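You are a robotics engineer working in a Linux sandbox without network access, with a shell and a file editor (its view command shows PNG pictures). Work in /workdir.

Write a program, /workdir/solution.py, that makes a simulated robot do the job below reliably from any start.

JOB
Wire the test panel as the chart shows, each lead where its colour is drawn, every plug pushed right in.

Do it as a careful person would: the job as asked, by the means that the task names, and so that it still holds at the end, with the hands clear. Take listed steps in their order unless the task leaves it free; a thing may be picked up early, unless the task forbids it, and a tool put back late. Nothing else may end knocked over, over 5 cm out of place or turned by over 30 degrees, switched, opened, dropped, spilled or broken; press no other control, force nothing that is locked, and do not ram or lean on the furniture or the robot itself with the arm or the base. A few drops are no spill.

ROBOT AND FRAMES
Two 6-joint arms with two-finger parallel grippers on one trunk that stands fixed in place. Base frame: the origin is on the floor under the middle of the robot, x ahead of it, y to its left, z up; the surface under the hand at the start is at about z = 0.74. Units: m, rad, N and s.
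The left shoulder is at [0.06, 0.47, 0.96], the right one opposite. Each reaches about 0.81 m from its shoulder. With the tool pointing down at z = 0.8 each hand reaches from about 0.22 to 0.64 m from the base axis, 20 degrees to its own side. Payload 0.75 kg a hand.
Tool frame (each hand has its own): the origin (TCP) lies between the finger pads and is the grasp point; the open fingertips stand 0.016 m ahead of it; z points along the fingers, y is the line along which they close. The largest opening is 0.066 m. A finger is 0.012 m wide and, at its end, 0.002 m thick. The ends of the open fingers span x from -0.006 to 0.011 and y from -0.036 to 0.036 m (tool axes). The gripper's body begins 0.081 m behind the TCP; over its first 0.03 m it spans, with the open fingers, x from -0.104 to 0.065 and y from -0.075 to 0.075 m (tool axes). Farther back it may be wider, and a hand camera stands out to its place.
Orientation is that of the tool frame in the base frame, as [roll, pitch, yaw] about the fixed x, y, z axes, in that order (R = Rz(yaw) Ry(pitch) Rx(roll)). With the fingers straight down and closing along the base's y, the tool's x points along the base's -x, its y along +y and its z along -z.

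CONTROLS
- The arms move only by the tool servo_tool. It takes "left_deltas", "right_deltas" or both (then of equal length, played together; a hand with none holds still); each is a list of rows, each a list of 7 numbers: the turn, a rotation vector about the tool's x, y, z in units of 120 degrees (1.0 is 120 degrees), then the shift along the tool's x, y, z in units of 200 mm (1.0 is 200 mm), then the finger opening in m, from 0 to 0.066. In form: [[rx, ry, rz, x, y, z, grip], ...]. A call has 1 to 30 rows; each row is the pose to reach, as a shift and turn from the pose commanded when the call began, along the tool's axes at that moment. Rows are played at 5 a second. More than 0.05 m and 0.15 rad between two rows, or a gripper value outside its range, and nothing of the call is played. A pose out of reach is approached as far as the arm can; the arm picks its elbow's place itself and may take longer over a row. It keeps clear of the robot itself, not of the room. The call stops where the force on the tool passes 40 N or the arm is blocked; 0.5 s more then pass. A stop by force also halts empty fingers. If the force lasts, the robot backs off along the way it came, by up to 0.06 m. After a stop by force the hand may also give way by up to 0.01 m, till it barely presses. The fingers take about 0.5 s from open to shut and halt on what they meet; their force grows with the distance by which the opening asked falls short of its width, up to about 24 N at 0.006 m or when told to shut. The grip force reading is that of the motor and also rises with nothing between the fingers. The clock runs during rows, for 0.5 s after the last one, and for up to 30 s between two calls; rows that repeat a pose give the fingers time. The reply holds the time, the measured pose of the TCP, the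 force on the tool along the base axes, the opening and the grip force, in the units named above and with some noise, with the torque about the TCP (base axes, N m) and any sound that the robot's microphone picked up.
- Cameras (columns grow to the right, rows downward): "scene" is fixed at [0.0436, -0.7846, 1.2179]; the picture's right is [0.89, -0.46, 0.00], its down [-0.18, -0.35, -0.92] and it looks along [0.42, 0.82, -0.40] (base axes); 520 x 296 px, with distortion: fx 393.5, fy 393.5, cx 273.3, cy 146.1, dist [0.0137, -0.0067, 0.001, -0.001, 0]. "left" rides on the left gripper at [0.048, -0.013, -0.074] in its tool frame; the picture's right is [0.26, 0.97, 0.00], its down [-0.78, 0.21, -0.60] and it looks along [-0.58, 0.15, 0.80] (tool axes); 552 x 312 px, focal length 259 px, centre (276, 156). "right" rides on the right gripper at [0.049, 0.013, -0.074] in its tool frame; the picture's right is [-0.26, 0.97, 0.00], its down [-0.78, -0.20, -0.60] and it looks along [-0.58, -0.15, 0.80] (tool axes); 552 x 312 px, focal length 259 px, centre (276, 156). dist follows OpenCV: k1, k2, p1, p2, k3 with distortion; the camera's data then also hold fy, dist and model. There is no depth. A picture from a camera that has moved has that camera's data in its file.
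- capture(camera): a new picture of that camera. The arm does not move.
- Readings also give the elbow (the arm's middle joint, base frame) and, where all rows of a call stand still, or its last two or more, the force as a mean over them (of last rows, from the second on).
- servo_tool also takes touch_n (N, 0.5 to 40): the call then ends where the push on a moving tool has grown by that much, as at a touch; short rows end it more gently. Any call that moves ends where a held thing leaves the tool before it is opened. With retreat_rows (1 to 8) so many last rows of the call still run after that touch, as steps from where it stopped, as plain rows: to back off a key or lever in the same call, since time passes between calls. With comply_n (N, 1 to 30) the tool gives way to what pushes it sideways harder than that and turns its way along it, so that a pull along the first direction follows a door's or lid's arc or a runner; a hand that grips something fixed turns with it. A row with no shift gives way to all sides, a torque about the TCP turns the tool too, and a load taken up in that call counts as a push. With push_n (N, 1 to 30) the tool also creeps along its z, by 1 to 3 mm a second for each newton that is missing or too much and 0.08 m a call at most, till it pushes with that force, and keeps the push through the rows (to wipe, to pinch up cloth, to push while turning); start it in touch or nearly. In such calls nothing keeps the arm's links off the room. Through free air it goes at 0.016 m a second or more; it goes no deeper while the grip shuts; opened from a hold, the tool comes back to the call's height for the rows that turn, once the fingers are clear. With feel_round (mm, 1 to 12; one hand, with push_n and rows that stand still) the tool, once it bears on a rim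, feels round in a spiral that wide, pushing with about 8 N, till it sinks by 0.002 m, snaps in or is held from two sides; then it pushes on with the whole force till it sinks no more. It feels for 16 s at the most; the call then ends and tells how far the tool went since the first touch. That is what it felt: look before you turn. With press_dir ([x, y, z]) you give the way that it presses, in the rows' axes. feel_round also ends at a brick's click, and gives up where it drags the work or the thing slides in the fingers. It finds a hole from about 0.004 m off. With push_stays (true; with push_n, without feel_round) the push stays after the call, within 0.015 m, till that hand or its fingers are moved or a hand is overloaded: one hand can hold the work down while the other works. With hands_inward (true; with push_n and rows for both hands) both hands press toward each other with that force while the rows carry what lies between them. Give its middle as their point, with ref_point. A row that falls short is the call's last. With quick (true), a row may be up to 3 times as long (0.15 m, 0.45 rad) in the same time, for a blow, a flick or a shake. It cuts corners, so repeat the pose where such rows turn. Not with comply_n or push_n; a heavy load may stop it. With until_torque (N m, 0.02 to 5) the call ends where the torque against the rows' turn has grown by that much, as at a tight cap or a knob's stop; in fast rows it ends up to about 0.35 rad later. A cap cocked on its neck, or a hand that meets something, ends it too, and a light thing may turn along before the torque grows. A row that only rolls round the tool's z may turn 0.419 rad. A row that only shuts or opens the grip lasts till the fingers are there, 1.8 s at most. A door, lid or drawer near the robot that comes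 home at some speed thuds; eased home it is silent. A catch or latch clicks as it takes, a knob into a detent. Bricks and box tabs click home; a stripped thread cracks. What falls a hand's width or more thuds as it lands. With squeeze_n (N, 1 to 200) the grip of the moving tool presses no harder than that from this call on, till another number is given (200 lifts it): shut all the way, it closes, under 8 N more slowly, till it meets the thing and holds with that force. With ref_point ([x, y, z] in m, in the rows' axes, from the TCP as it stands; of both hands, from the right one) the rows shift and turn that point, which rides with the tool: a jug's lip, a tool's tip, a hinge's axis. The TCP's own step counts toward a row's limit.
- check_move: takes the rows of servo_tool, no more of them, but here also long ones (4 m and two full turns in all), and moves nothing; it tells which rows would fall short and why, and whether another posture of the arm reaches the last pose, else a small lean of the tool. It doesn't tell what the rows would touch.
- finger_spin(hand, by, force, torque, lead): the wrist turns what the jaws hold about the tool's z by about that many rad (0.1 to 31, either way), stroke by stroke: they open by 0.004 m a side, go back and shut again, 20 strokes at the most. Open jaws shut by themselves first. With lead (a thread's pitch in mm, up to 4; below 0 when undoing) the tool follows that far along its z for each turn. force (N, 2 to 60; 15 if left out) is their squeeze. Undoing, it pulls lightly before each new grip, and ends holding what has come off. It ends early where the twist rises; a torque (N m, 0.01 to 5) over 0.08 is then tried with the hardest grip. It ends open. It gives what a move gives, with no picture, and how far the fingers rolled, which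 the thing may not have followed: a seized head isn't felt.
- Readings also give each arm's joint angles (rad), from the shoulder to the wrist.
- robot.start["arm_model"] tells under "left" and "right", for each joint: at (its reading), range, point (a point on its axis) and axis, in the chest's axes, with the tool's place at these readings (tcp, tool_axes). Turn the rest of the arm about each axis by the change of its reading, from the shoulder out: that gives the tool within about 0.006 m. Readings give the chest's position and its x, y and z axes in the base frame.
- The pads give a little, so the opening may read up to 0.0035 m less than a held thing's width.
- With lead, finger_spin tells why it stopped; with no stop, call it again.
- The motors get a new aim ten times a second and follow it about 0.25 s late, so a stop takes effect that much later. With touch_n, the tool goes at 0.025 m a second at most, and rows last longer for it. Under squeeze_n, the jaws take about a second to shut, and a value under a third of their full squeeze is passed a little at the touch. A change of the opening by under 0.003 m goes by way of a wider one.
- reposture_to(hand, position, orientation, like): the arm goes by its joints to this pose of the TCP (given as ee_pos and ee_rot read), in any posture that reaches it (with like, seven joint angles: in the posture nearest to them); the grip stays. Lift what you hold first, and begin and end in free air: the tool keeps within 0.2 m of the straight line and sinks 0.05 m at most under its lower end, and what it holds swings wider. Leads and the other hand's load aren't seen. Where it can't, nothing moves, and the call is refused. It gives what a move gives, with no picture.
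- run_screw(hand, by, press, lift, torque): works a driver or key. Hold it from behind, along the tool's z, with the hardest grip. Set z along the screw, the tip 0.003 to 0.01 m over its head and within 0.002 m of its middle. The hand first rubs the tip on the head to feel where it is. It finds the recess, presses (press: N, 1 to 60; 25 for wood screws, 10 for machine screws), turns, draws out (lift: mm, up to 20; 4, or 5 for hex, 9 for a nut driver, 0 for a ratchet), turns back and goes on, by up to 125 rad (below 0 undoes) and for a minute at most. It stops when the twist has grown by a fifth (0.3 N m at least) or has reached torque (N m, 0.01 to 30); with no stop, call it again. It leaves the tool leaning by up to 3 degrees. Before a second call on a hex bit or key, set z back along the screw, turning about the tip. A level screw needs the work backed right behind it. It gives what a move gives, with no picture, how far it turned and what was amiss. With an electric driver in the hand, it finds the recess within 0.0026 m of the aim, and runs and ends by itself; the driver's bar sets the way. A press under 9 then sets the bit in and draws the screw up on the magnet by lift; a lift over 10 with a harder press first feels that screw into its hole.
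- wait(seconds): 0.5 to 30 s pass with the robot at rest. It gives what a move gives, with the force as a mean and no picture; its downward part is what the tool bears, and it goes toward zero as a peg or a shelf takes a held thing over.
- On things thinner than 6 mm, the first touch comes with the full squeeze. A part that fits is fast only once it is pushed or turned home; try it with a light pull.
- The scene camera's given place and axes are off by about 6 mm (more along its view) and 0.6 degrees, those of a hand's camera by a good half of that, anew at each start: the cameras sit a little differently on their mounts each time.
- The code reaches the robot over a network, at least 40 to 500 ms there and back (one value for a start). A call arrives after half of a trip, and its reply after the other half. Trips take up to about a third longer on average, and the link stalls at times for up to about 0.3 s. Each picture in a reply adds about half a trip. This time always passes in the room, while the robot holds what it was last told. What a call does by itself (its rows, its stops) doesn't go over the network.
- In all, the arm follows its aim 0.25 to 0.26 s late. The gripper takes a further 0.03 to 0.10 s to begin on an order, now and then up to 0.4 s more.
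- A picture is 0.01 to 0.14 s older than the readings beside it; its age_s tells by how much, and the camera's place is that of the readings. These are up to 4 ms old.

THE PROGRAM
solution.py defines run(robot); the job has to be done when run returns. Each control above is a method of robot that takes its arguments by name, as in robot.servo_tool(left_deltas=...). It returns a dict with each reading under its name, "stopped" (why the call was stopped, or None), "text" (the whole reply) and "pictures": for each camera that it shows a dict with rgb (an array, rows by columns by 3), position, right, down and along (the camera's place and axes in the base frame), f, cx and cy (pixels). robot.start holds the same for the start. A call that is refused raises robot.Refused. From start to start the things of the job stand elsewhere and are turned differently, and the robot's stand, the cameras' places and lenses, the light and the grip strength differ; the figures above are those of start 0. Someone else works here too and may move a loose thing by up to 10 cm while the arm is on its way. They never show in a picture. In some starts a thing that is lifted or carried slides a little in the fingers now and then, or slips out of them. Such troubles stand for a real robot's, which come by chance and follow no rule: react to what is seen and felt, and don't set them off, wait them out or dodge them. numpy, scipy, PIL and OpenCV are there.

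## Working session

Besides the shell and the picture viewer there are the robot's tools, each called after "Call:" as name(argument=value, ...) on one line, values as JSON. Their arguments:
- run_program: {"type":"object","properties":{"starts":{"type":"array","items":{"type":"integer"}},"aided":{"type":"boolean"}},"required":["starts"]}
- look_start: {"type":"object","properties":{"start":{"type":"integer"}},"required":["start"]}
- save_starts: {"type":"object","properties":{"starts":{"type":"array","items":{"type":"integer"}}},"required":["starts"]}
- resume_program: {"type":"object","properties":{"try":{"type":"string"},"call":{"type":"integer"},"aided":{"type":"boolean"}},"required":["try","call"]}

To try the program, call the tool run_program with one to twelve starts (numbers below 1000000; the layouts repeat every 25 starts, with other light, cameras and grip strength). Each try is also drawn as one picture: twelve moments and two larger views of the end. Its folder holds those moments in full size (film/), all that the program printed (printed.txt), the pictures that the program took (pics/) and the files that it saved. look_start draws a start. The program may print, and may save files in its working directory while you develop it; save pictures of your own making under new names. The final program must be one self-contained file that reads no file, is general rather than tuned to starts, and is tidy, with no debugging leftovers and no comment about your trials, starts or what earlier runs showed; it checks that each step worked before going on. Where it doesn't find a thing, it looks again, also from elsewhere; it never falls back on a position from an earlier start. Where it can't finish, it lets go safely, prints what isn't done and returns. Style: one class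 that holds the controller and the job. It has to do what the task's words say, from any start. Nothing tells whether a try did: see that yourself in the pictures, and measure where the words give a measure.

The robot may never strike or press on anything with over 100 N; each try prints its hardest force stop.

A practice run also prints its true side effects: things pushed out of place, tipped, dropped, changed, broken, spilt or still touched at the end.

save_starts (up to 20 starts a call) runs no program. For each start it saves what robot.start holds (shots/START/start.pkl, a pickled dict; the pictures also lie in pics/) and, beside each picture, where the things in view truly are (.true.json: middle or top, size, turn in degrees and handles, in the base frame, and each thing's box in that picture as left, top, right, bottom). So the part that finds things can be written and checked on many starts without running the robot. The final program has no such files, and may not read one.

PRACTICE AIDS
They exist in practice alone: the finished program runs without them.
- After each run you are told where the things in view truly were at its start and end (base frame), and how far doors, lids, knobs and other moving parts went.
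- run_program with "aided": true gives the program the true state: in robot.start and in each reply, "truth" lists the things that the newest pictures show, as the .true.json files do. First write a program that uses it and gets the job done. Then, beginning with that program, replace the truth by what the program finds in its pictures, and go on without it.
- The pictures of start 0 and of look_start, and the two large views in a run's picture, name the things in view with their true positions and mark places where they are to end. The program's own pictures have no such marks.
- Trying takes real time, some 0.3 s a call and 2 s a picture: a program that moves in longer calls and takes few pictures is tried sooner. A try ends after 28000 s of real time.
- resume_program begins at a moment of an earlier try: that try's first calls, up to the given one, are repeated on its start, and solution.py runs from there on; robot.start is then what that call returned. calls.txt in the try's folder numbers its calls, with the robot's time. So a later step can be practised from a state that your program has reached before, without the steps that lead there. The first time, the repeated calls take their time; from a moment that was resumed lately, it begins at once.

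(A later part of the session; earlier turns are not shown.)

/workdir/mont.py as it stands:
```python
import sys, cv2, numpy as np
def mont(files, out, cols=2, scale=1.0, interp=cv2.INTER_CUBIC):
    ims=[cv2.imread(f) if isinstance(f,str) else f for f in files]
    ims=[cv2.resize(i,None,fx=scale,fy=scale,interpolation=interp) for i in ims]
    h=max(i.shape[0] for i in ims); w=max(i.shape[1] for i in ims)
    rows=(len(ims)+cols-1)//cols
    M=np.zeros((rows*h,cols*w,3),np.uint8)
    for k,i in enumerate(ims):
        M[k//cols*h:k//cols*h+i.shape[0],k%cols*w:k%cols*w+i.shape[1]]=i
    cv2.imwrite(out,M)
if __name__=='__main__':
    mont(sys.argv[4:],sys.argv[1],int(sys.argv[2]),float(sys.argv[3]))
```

```bash
cd /workdir && wc -l wiring.py && sed -n 1,420p wiring.py
```

```text
1178 wiring.py
"""Wires the test panel as its chart shows, using the two hand cameras."""
from types import SimpleNamespace

import cv2
import numpy as np
from scipy.optimize import least_squares, linear_sum_assignment
from scipy.spatial.transform import Rotation

HANDS = ("left", "right")
UP = np.array([0.0, 0.0, 1.0])
JOINTS = [0, 1, 3, 4, 5, 6]
OPEN = 0.066
EASY = np.array([0, 0, 0, 0, 1, 0])

# The panel, in its own frame: x away from its front, y to the left, z = 0 on its face.
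SOCKETS = np.array([[0.056 * row, 0.038 * k, 0.0]
                    for row, ks in ((1, (3, 2, 0.5, -0.5, -2, -3)),
                                    (0, (3, 2, 1, 0, -1, -2, -3)),
                                    (-1, (3, 2, 0, -2, -3))) for k in ks])
RING = 0.0075
FACE = np.array([0.088, 0.142])
PANEL_HEIGHT = 0.042
TEXEL = 0.0005
# The space kept free for the chart behind the panel: its front at the face's level, half width, top.
CHART = (0.135, 0.19, 0.19)

# A plug, by the distance from the tip of its pin.
PIN, BARREL, PLUG = 0.0155, 0.042, 0.052
RADIUS = 0.0059
MIDDLE = (PIN + BARREL) / 2
# Points of its outline: distance from the tip, radius, angle round the axis, end (or 0), weight.
OUTLINE = np.array(
    [[s, r, side * np.pi / 2, 0, weight] for side in (-1, 1) for s, r, weight in
     [(s, RADIUS, 1.0) for s in np.linspace(PIN + 0.002, BARREL - 0.002, 8)]
     + [(s, 0.0021, 0.4) for s in (0.005, 0.009, 0.013)]
     + [(BARREL + 0.01 * s, 0.0039 - 0.0012 * s, 0.6) for s in (0.25, 0.55, 0.85)]]
    + [[s, RADIUS - 0.0002, angle, end, 1.0] for s, end in ((PIN, -1), (BARREL, 1))
       for angle in (-1.05, -0.85, -0.65, 0.65, 0.85, 1.05)]
    + [[PIN, RADIUS - 0.0002, angle, -1, 0.7] for angle in (-0.45, 0.45)])

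# The outline of an open finger's end in the tool frame.
FINGER = np.array([[0.016, 0.0504, -0.02], [0.0091, 0.0332, 0.016],
                   [-0.0008, 0.0329, 0.0155], [-0.0133, 0.0362, -0.02]])

# The hand's parts, each from one cross-section to another: x from, x to, y from, y to, z.
FINGER_PARTS = [((-0.001, 0.009, 0, 0.002, 0.016), (-0.025, 0.027, 0.003, 0.021, -0.045)),
                ((-0.025, 0.025, 0.004, 0.022, -0.056), (-0.02, 0.02, 0.006, 0.026, -0.08))]
BODY_PARTS = [((-0.023, 0.023, -0.075, 0.075, -0.081), (-0.023, 0.023, -0.075, 0.075, -0.103)),
              ((-0.03, 0.03, -0.025, 0.025, -0.12), (-0.03, 0.03, -0.03, 0.03, -0.22)),
              ((-0.098, -0.055, -0.026, 0.026, -0.095), (-0.105, -0.06, -0.026, 0.026, -0.125)),
              ((0.047, 0.062, -0.022, 0.022, -0.073), (0.05, 0.065, -0.022, 0.022, -0.092))]
# The place between the pads where a barrel is held, and the openings used round a plug.
PINCH = np.array([0.004, 0.0, 0.0098])
AROUND, CLEAR = 0.03, 0.022
# The angle in degrees between the fingers and a plug that has been turned on the panel's edge.
PIVOTED = 30

# How far each joint's command leads its reading while it turns up or down.
LAG = np.array([[0.002, 0.007, 0.008, 0.004, 0.002, 0.005],
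                [-0.002, -0.020, -0.008, -0.008, -0.007, -0.004]])
# Spread of the joint offsets, the wrist's flex and the camera's mount.
CALIBRATION = np.array([0.025, 0.008, 0.008, 0.06, 0.05, 0.05, 0.012, 0.015, 0.003]
                       + [0.004] * 3 + [0.005] * 3)


def unit(v):
    return v / np.linalg.norm(v, axis=-1, keepdims=True)


def turn(vector):
    return cv2.Rodrigues(np.asarray(vector, float))[0]


def turn_of(matrix):
    return Rotation.from_matrix(matrix).as_rotvec()


def about_z(a):
    c, s = np.cos(a), np.sin(a)
    return np.array([[c, -s, 0], [s, c, 0], [0, 0, 1]])


def about_y(a):
    c, s = np.cos(a), np.sin(a)
    return np.array([[c, 0, s], [0, 1, 0], [-s, 0, c]])


def leaning(azimuth, tilt, camera_up=False):
    """Tool axes with the fingers tilted from straight down toward an azimuth (degrees)."""
    axes = about_z(np.radians(azimuth)) @ about_y(np.pi - np.radians(tilt))
    return axes @ about_z(np.pi) if camera_up else axes


def sample(image, uv):
    """Bilinear samples of an image at an array of pixel places."""
    flat = np.asarray(uv, np.float32).reshape(-1, 2)
    count = len(flat)
    flat = np.pad(flat, ((0, -count % 256), (0, 0))).reshape(-1, 256, 2)
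    out = cv2.remap(image, flat, None, cv2.INTER_LINEAR, borderMode=cv2.BORDER_REPLICATE)
    return out.reshape((-1,) + image.shape[2:])[:count].reshape(uv.shape[:-1] + image.shape[2:])


def skin(parts):
    """Points about a centimetre apart on the surface of parts of the hand."""
    points = []
    for first, last in np.array(parts):
        levels = int(abs(last[4] - first[4]) / 0.011) + 2
        for level, (x0, x1, y0, y1, z) in enumerate(np.linspace(first, last, levels)):
            xs, ys = (np.linspace(a, b, int((b - a) / 0.012) + 2) for a, b in ((x0, x1), (y0, y1)))
            points += [(x, y, z) for x in xs for y in ys
                       if level == 0 or x in (xs[0], xs[-1]) or y in (ys[0], ys[-1])]
    return np.array(points)


class Trouble(Exception):
    """A step did not work out."""


class Wiring:
    def __init__(self, robot):
        self.robot = robot
        self.reply = robot.start
        self.arms = {hand: self.describe_arm(hand) for hand in HANDS}
        self.panel = None
        self.texture = None
        self.marks = None
        self.leads = []
        self.seated = {}
        self.skins = skin(FINGER_PARTS), skin(BODY_PARTS)

    def note(self, *words, **things):
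        """Hook for development."""

    # ------------------------------------------------------------------ arm model

    def describe_arm(self, hand):
        start = self.robot.start
        model = start["arm_model"][hand]
        points = np.array(model["point"])
        upper = points[3] - points[1]
        arm = SimpleNamespace(
            name=hand, side=-model["axis"][0][2], limits=np.array(model["range"])[JOINTS].T,
            shoulder=points[1] + np.round(start["chest position"], 3),
            upper=np.linalg.norm(upper), fore=np.linalg.norm(points[5] - points[3]),
            hand=np.linalg.norm(model["tcp"] - points[5]),
            bend=np.arctan2(np.cross(UP, upper) @ model["axis"][1], upper[2]) - model["at"][1],
            calibration=np.zeros(len(CALIBRATION)), spread=np.diag(CALIBRATION ** 2),
            drift=np.zeros(6), lag=LAG.copy(), grip=OPEN, white=np.ones(3, np.float32), held=None)
        position, axes = self.reading(arm)
        picture = start["pictures"][hand]
        arm.mount = (axes.T @ (picture["position"] - position), axes.T @ self.camera_axes(picture))
        arm.q = np.array(model["at"])[JOINTS]
        arm.command = (position, axes)
        return arm

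    def reading(self, arm):
        return (np.array(self.reply[arm.name + "_ee_pos"]),
                Rotation.from_euler("xyz", self.reply[arm.name + "_ee_rot"]).as_matrix())

    @staticmethod
    def camera_axes(picture):
        u, _, v = np.linalg.svd(np.array([picture[k] for k in ("right", "down", "along")]).T)
        return u @ v

    @staticmethod
    def links(arm, q):
        """Elbow, wrist and TCP, and the axes of the forearm, the wrist and the tool."""
        waist = about_z(-arm.side * q[0])
        fore = waist @ about_y(q[1] + q[2])
        wrist = fore @ about_z(-arm.side * q[3])
        tool = wrist @ about_y(q[4]) @ about_z(-arm.side * q[5])
        elbow = arm.shoulder + arm.upper * (waist @ about_y(q[1] + arm.bend))[:, 2]
        centre = elbow + arm.fore * fore[:, 2]
        return elbow, centre, centre + arm.hand * tool[:, 2], fore, wrist, tool

    def forward(self, arm, q):
        links = self.links(arm, q)
        return links[2], links[5]

    @staticmethod
    def inverse(arm, position, axes):
        """The joint angles of both wrist postures for a pose; none if it is too far."""
        reach = position - arm.hand * axes[:, 2] - arm.shoulder
        cosine = (reach @ reach - arm.upper ** 2 - arm.fore ** 2) / (2 * arm.upper * arm.fore)
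        if abs(cosine) > 1:
            return []
        fold = np.arccos(cosine)
        waist = np.arctan2(reach[1], reach[0])
        lift = (np.arctan2(np.hypot(reach[0], reach[1]), reach[2])
                - np.arctan2(arm.fore * np.sin(fold), arm.upper + arm.fore * cosine))
        w = (about_z(waist) @ about_y(lift + fold)).T @ axes
        return [np.array([-arm.side * waist, lift - arm.bend, fold + arm.bend,
                          -arm.side * np.arctan2(f * w[1, 2], f * w[0, 2]),
                          f * np.arccos(np.clip(w[2, 2], -1, 1)),
                          -arm.side * np.arctan2(f * w[2, 1], -f * w[2, 0])]) for f in (1, -1)]

    def joint_error(self, arm, q, calibration):
        """True minus read joint angles: offsets, and the wrist's flex under the hand's weight."""
        _, _, _, fore, wrist, tool = self.links(arm, q)
        torque = np.cross(0.08 * tool[:, 2] - 0.01 * tool[:, 0], -8.3 * UP)
        load = np.array([-arm.side * fore[:, 2], wrist[:, 1], -arm.side * tool[:, 2]]) @ torque
        return calibration[:6] + np.r_[0, 0, 0, calibration[6:9] * load]

    def tool_at(self, arm, q, calibration=None):
        calibration = arm.calibration if calibration is None else calibration
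        return self.forward(arm, q + self.joint_error(arm, q, calibration))

    @staticmethod
    def camera_mount(arm, calibration=None):
        calibration = arm.calibration if calibration is None else calibration
        return arm.mount[0] + calibration[9:12], turn(calibration[12:]) @ arm.mount[1]

    def camera_at(self, arm, q, calibration=None):
        position, axes = self.tool_at(arm, q, calibration)
        offset, mounting = self.camera_mount(arm, calibration)
        return position + axes @ offset, axes @ mounting

    def tool(self, arm):
        """Where the tool truly is, as far as the model and the last picture tell."""
        position, axes = self.tool_at(arm, arm.q)
        return position + arm.drift[:3], turn(arm.drift[3:]) @ axes

    def postures(self, arm, position, axes, margin=0.1):
        """Joint readings at which the tool truly has this pose."""
        found = []
        for true in self.inverse(arm, position - arm.drift[:3], turn(-arm.drift[3:]) @ axes):
            q = true - self.joint_error(arm, true, arm.calibration)
            q = true - self.joint_error(arm, q, arm.calibration)
            if (q > arm.limits[0] + margin).all() and (q < arm.limits[1] - margin).all() \
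                    and q[2] > 0.45:
                found.append(q)
        return found

    def posture(self, arm, position, axes, near=None, margin=0.03):
        near = arm.q if near is None else near
        found = self.postures(arm, position, axes, margin)
        if not found:
            raise Trouble(f"the {arm.name} arm cannot reach {np.round(position, 3)}")
        return min(found, key=lambda q: np.abs(q - near).sum())

    # --------------------------------------------------------------------- motion

    def call(self, name, **arguments):
        reply = getattr(self.robot, name)(**arguments)
        if name != "capture":
            self.reply = reply
            for arm in self.arms.values():
                coarse = np.array(reply[arm.name + "_joint angles"])[JOINTS]
                arm.q = self.joints_of(arm, *self.reading(arm), coarse)
        return reply

    def joints_of(self, arm, position, axes, near):
        found = [q for q in self.inverse(arm, position, axes) if np.abs(q - near).max() < 0.1]
        return found[0] if found else near

    def play(self, arm, poses, **options):
        """Commands a list of poses in one call; tells whether the call ran to its end."""
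        position, axes = arm.command
        rows = [[float(v) for v in np.r_[turn_of(axes.T @ r) / np.radians(120),
                                         axes.T @ (p - position) / 0.2, arm.grip]]
                for p, r in poses]
        reply = self.call("servo_tool", **{arm.name + "_deltas": rows}, **options)
        arm.command = poses[-1]
        short = any("out of reach" in key for key in reply)
        if reply["stopped"] or short or "push_n" in options:
            arm.command = self.reading(arm)
        return not (reply["stopped"] or short)

    def follow(self, arm, path, speed=0.2, hold=0, **options):
        """Moves through joint readings, leading each joint by its friction."""
        sense = np.zeros(6)
        now = self.joints_of(arm, *arm.command, arm.q)
        lead, before, poses = now - arm.q, arm.q, []
        for q in path:
            step = q - before
            sense = np.where(np.abs(step) > 4e-4, np.sign(step), sense)
            lead = np.where(sense > 0, arm.lag[0], np.where(sense < 0, arm.lag[1], lead))
            before, last = q, poses[-1] if poses else arm.command
            for count in range(1, 200):
                part = [self.forward(arm, now + (q + lead - now) * (i + 1) / count)
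                        for i in range(count)]
                if all(np.linalg.norm(a[0] - b[0]) < min(0.045, speed / 5 + 0.012)
                       and np.trace(a[1].T @ b[1]) > 1 + 2 * np.cos(0.14)
                       for a, b in zip([last] + part, part)):
                    break
            poses += part
            now = q + lead
        poses += [poses[-1]] * hold
        start = arm.q
        for first in range(0, len(poses), 24):
            if not self.play(arm, poses[first:first + 24], **options):
                return False
        if not options and len(poses) < 8:
            for row, moved in enumerate((arm.q - start > 0.002, arm.q - start < -0.002)):
                seen = np.clip(now - arm.q, LAG[row] - 0.012, LAG[row] + 0.012)
                moved &= sense == 1 - 2 * row
                arm.lag[row, moved] += 0.6 * (seen - arm.lag[row])[moved]
        return True

    def line(self, arm, position, axes=None, speed=0.12, **options):
        """Moves the tool along a straight line."""
        here, now = self.tool(arm)
        twist = turn_of(now.T @ (now if axes is None else axes))
        count = int(max(np.linalg.norm(position - here) * 5 / speed,
                        np.linalg.norm(twist) / 0.1)) + 1
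        path = [arm.q]
        for share in np.arange(1, count + 1) / count:
            path.append(self.posture(arm, here + share * (position - here),
                                     now @ turn(share * twist), path[-1]))
        return self.follow(arm, path[1:], speed, **options)

    def swing(self, arm, q):
        """Moves by the joints, easing out at the end."""
        arm.drift = np.zeros(6)
        ease = min(0.5, 0.04 / max(np.abs(q - arm.q).max(), 1e-6))
        return self.follow(arm, [q + (arm.q - q) * ease, q])

    def set_grip(self, arm, opening, **options):
        arm.grip = opening
        self.play(arm, [arm.command], **options)
        return self.reply[arm.name + "_width"]

    # -------------------------------------------------------------------- cameras

    def look(self, arm):
        """Takes a picture, placed as well as the arm's model and the panel in it allow."""
        picture = self.call("capture", camera=arm.name)["pictures"][arm.name]
        axes = self.camera_axes(picture) @ arm.mount[1].T
        arm.q = self.joints_of(arm, picture["position"] - axes @ arm.mount[0], axes, arm.q)
        rgb = np.ascontiguousarray(picture["rgb"], dtype=np.float32)
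        view = SimpleNamespace(arm=arm, q=arm.q, rgb=rgb, grey=rgb.mean(axis=2), f=picture["f"],
                               centre=np.array([picture["cx"], picture["cy"]]) - 0.5, fixed=False,
                               opening=self.reply[arm.name + "_width"])
        view.smooth = cv2.GaussianBlur(rgb, (0, 0), 0.7)
        view.fingers = self.finger_mask(view).astype(np.float32)
        view.position, view.axes = self.camera_at(arm, arm.q)
        if self.texture is not None and not self.fix_on_panel(view):
            position, axes = self.tool(arm)
            offset, mounting = self.camera_mount(arm)
            view.position, view.axes = position + axes @ offset, axes @ mounting
        return view

    @staticmethod
    def project(view, points, shift=None):
        position, axes = view.position, view.axes
        if shift is not None:
            position, axes = position + shift[:3], turn(shift[3:]) @ axes
        local = (points - position) @ axes
        return local[..., :2] / np.maximum(local[..., 2:], 1e-3) * view.f + view.centre

    @staticmethod
    def rays(view, uv):
        flat = (np.asarray(uv, float) - view.centre) / view.f
        return np.concatenate([flat, np.ones_like(flat[..., :1])], axis=-1) @ view.axes.T

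    def on_level(self, view, uv, height):
        """Where the rays of pixels meet a level plane, and their depths there."""
        rays = self.rays(view, uv)
        depth = (height - view.position[2]) / np.minimum(rays[..., 2], -1e-3)
        return view.position + rays * depth[..., None], depth

    @staticmethod
    def inside(view, uv, margin=0):
        return ((uv >= margin) & (uv <= np.array(view.grey.shape[::-1]) - 1 - margin)).all(axis=-1)

    def hand_view(self, view):
        """The same picture with its camera placed in the tool frame."""
        local = SimpleNamespace(**vars(view))
        local.position, local.axes = self.camera_mount(view.arm)
        return local

    def finger_mask(self, view):
        """The pixels that the fingers may cover."""
        mask = np.zeros(view.grey.shape, np.uint8)
        local = self.hand_view(view)
        body = np.array([[0.011, 0.0, 0.018], [-0.003, 0.0, 0.018], [0.018, 0.019, -0.02],
                         [-0.016, 0.0, -0.02], [0.018, 0.0, -0.02], [-0.022, 0.0, -0.05]])
        base = np.array([[x, y, z] for x in (-0.02, 0.021) for y, z in
                         ((0.0, -0.03), (0.024, -0.028), (0.04, -0.04), (0.04, -0.06), (0.0, -0.06))])
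        for side in (-1, 1):
            for part in (body, base):
                uv = self.project(local, (part + [0, view.opening / 2, 0]) * [1, side, 1])
                cv2.fillConvexPoly(mask, cv2.convexHull(np.round(uv).astype(np.int32)), 1)
        return mask > 0

    # ---------------------------------------------------------------------- panel

    def on_panel(self, points, panel=None):
        panel = self.panel if panel is None else panel
        return points @ about_z(panel[3]).T + panel[:3]

    def find_rings(self, view):
        """Centres and long diameters of dark ellipses on a light ground."""
        grey = cv2.resize(view.grey, None, fx=2, fy=2, interpolation=cv2.INTER_CUBIC)
        shade = grey / (cv2.morphologyEx(grey, cv2.MORPH_CLOSE, np.ones((75, 75), np.uint8)) + 5)
        rings = []
        for level in (0.6, 0.45, 0.75):
            outlines, tree = cv2.findContours((shade < level).astype(np.uint8),
                                              cv2.RETR_CCOMP, cv2.CHAIN_APPROX_NONE)
            for outline, links in zip(outlines, tree[0] if outlines else []):
                if links[3] >= 0 or len(outline) < 24:
                    continue
                (u, v), (short, long), _ = cv2.fitEllipse(outline)
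                ring = np.array([u / 2 - 0.25, v / 2 - 0.25, long / 2])
                if 6 < short and long < min(100, 3.5 * short) \
                        and abs(cv2.contourArea(outline) / (np.pi * short * long / 4) - 1) < 0.035 \
                        and all(np.linalg.norm(ring[:2] - other[:2]) > 3 for other in rings):
                    rings.append(ring)
        return np.array(rings).reshape(-1, 3)

    @staticmethod
    def match_layout(flat, pixels, slack, tolerance):
        """Matches spots to the sockets: their numbers, their pixels and the mapping, or None.

        flat holds the spots as complex numbers, roughly to the panel's scale and turn.
        """
        layout = SOCKETS @ [1, 1j, 0]
        pairs = np.array([(a, b) for a in range(len(layout)) for b in range(len(layout))
                          if 0 < abs(layout[a] - layout[b]) < 0.08])
        guesses = {}
```

```bash
cd /workdir && cat dev/harness.py dev/lib1.py mk.py off.py && ls dev runs
```

```text
# ---- development harness
import pickle, time, base64, zlib, traceback, copy
np.set_printoptions(precision=4, suppress=True, linewidth=220)
def _fmt(w):
    if isinstance(w, (float, np.floating)): return '%.4g' % w
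    if isinstance(w, np.ndarray) and w.dtype.kind == 'f': return '[' + ' '.join('%.4g' % round(v, 4 if np.abs(w).max() < 1.5 else 1) for v in w.ravel()) + ']'
    return str(w)
class Dev(Wiring):
    def __init__(s, robot):
        s.log = []; s.meta = {}; s.ncall = 0; s.t0 = time.time(); s.states = {}
        if 'left' in robot.start['pictures'] and 'right' in robot.start['pictures'] and 'arm_model' in robot.start: super().__init__(robot)
        else: s.robot, s.reply = robot, robot.start
    def note(s, *w, **k):
        print('%4d %5.0f %5.0f' % (s.ncall, s.reply['t'], time.time()-s.t0), *[_fmt(x) for x in w])
    def call(s, name, **a):
        s.ncall += 1
        try:
            r = super().call(name, **a)
        except s.robot.Refused as e:
            s.log.append((name, a, e.args)); s.note('REFUSED', name, e); raise
        c = dict(r); c['pictures'] = {k: {**p, 'rgb': cv2.imencode('.png', np.ascontiguousarray(p['rgb'][..., ::-1]))[1].tobytes()} for k, p in r.get('pictures', {}).items()}
        s.log.append((name, a, c))
        x = [l for l in r['text'].split('\n')[1:] if not any(k in l for k in ('_ee_', '_ft_', '_torque', '_width', 'gripper_force', 'joint angles', 'elbow', 'chest', 'joints allow', 'mean force'))]
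        if x: s.note('REPLY', ' | '.join(x)[:260])
        return r
    def look(s, arm, *a, **k):
        v = super().look(arm, *a, **k)
        s.meta[s.ncall] = {k: copy.deepcopy(x) for k, x in vars(v).items() if k not in ('rgb', 'grey', 'smooth', 'fingers')}; v.number = s.ncall
        return v
    def state(s):
        return {k: v for k, v in vars(s).items() if k not in ('robot', 'log', 'meta', 'states', 't0') and not callable(v)}
    def mark(s, name=None):
        s.states[s.ncall] = zlib.compress(pickle.dumps({**s.state(), 'reply': {**s.reply, 'pictures': {}}})); s.note('MARK', name)
    def load(s, blob):
        vars(s).update(pickle.loads(zlib.decompress(base64.b64decode(blob))))
    def save(s):
        if getattr(s.robot, 'offline', False) is not True:
            pickle.dump(dict(start=s.robot.start, log=s.log, states=s.states, meta=s.meta, first=s.ncall-len(s.log), blob=globals().get('BLOB')), open('log.pkl', 'wb'))
    def where(s, arm, tag=''):
        p, R = s.tool(arm); s.note(tag, arm.name, 'tool', p, 'z', R[:, 2], 'q', arm.q.round(2), 'F', s.reply[arm.name+'_ft_force'], 'w', s.reply[arm.name+'_width'])
    def snap(s, *cams):
        for c in cams: s.call('capture', camera=c)
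def run(robot):
    d = Dev(robot)
    if globals().get('BLOB'): d.load(BLOB)
    try:
        experiment(d)
    finally:
        d.save()

cv2.setNumThreads(1)
def tip_err(d, arm, k):
    t, A = d.tool(arm); return 1000*(t + A@arm.held.tip - d.on_panel(SOCKETS[k]))
"""mk.py experiment [run call]: builds solution.py for development"""
import sys, pickle, base64
s=open('wiring.py').read()+open('dev/harness.py').read()+open('dev/lib1.py').read()+open(f'dev/{sys.argv[1]}.py').read()
if len(sys.argv)>2:
    d=pickle.load(open(f'runs/{sys.argv[2]}/log.pkl','rb')); print(sorted(d['states']))
    s+='\nBLOB = %r\n'%base64.b64encode(d['states'][int(sys.argv[3])]).decode()
open('solution.py','w').write(s)
"""offline replay of a logged try with the present code"""
import pickle, sys, numpy as np, cv2, base64
class Done(Exception): pass
class Replay:
    offline=True
    class Refused(Exception): pass
    def __init__(s, run, at=None):
        s.d=pickle.load(open(f'/workdir/runs/{run}/log.pkl','rb')); s.start=s.d['start']; s.i=0 if at is None else at-s.d['first']
    def get(s,i):
        r=dict(s.d['log'][i][2]); r['pictures']={k:{**p,'rgb':cv2.imdecode(np.frombuffer(p['rgb'],np.uint8),1)[...,::-1]} for k,p in r['pictures'].items()}; return r
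    def __getattr__(s,name):
        def f(**a):
            if s.i>=len(s.d['log']): raise Done('end')
            n,b,r=s.d['log'][s.i]
            if n!=name: raise Done(f'diverged at {s.i+s.d["first"]+1}: {name} vs {n}')
            s.i+=1
            if isinstance(r,tuple): raise s.Refused(*r)
            return s.get(s.i-1)
        return f
def load(run, at=None, exp=None):
    G={}; exec(compile(open('/workdir/wiring.py').read(),'wiring.py','exec'),G); exec(compile(open('/workdir/dev/harness.py').read(),'dev/harness.py','exec'),G)
    exec(compile(open('/workdir/dev/lib1.py').read(),'dev/lib1.py','exec'),G)
    if exp: exec(compile(open(f'/workdir/dev/{exp}.py').read(),f'dev/{exp}.py','exec'),G)
    r=Replay(run,at); d=G['Dev'](r)
    if at is not None and at in r.d['states']:
        d.load(base64.b64encode(r.d['states'][at]))
        j=r.i-1
        while j>=0 and (r.d['log'][j][0]=='capture' or isinstance(r.d['log'][j][2],tuple)): j-=1
        if j>=0: d.reply=r.get(j)
    elif r.d['blob']: d.load(r.d['blob'])
    return d,G

from types import SimpleNamespace
from mont import mont
_L={}
def log(run):
    if run not in _L: _L[run]=pickle.load(open(f'/workdir/runs/{run}/log.pkl','rb'))
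    return _L[run]
def pic(run,n):
    L=log(run); p=list(L['log'][n-1-L['first']][2]['pictures'].values())[0]
    return cv2.imdecode(np.frombuffer(p['rgb'],np.uint8),1)
def captures(run):
    L=log(run); return [(i+1+L['first'],e[1]['camera']) for i,e in enumerate(L['log']) if e[0]=='capture']
def view(run,n,d=None):
    v=SimpleNamespace(**log(run)['meta'][n]); v.rgb=np.ascontiguousarray(pic(run,n)[...,::-1],dtype=np.float32); v.grey=v.rgb.mean(2); v.smooth=cv2.GaussianBlur(v.rgb,(0,0),0.7); v.number=n
    if d: v.fingers=d.finger_mask(v).astype(np.float32)
    return v
def show(run,ns,cols=3,scale=1.0,out='/workdir/v/a.png'):
    ims=[]
    for n in ns:
        im=pic(run,n).copy(); cv2.putText(im,str(n),(4,16),0,0.55,(0,255,255),2); ims.append(im)
    mont(ims,out,cols,scale)
def draw_plug(d,v,p,half=None,scale=4,gamma=1.0):
    uv,n,w=d.outline(v,p.tip,p.axis); c=d.project(v,p.tip+0.026*p.axis)
    half=half or int(0.034*v.f/np.linalg.norm(p.tip-v.position))
    M=np.array([[scale,0,(half-c[0])*scale],[0,scale,(half-c[1])*scale]]); s=2*half*scale
    im=cv2.warpAffine((255*(v.rgb[...,::-1]/255)**gamma).astype(np.uint8),M,(s,s),flags=cv2.INTER_CUBIC)
    for q,k in zip(uv,w): cv2.circle(im,tuple(np.round(M@np.r_[q,1]).astype(int).tolist()),2,(255,0,255) if k>0 else (0,255,255),-1)
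    cv2.circle(im,tuple(np.round(M@np.r_[d.project(v,p.tip),1]).astype(int).tolist()),2,(0,0,255),-1)
    return im
if __name__=='__main__':
    run=sys.argv[1]
    if len(sys.argv)==2: print(captures(run))
    else:
        ns=[]
        for a in sys.argv[4:]:
            if '-' in a:
                lo,hi=map(int,a.split('-')); ns+=[n for n,c in captures(run) if lo<=n<=hi]
            else: ns.append(int(a))
        show(run,ns,int(sys.argv[2]),float(sys.argv[3]))
dev:
an_fing.py
an_fric.py
an_pose.py
an_pose2.py
base.py
e1.py
e10.py
e2.py
e3.py
e4.py
e5.py
e6.py
e7.py
e8.py
e9.py
harness.py
lib1.py
meas1.py
poses.pkl
rings.py
t1.py
t2.py
t3.py
t4.py
t5.py
t_ik.py

runs:
003_start12
004_start0
005_start0
006_start0
007_start0
008_start0
008_start1
008_start5
008_start7
009_start0
009_start21
010_start0
010_start21
011_start0
011_start21
011_start7
012_start0
013_start0
014_start0
015_start0
016_start0
017_start0
018_start0
```

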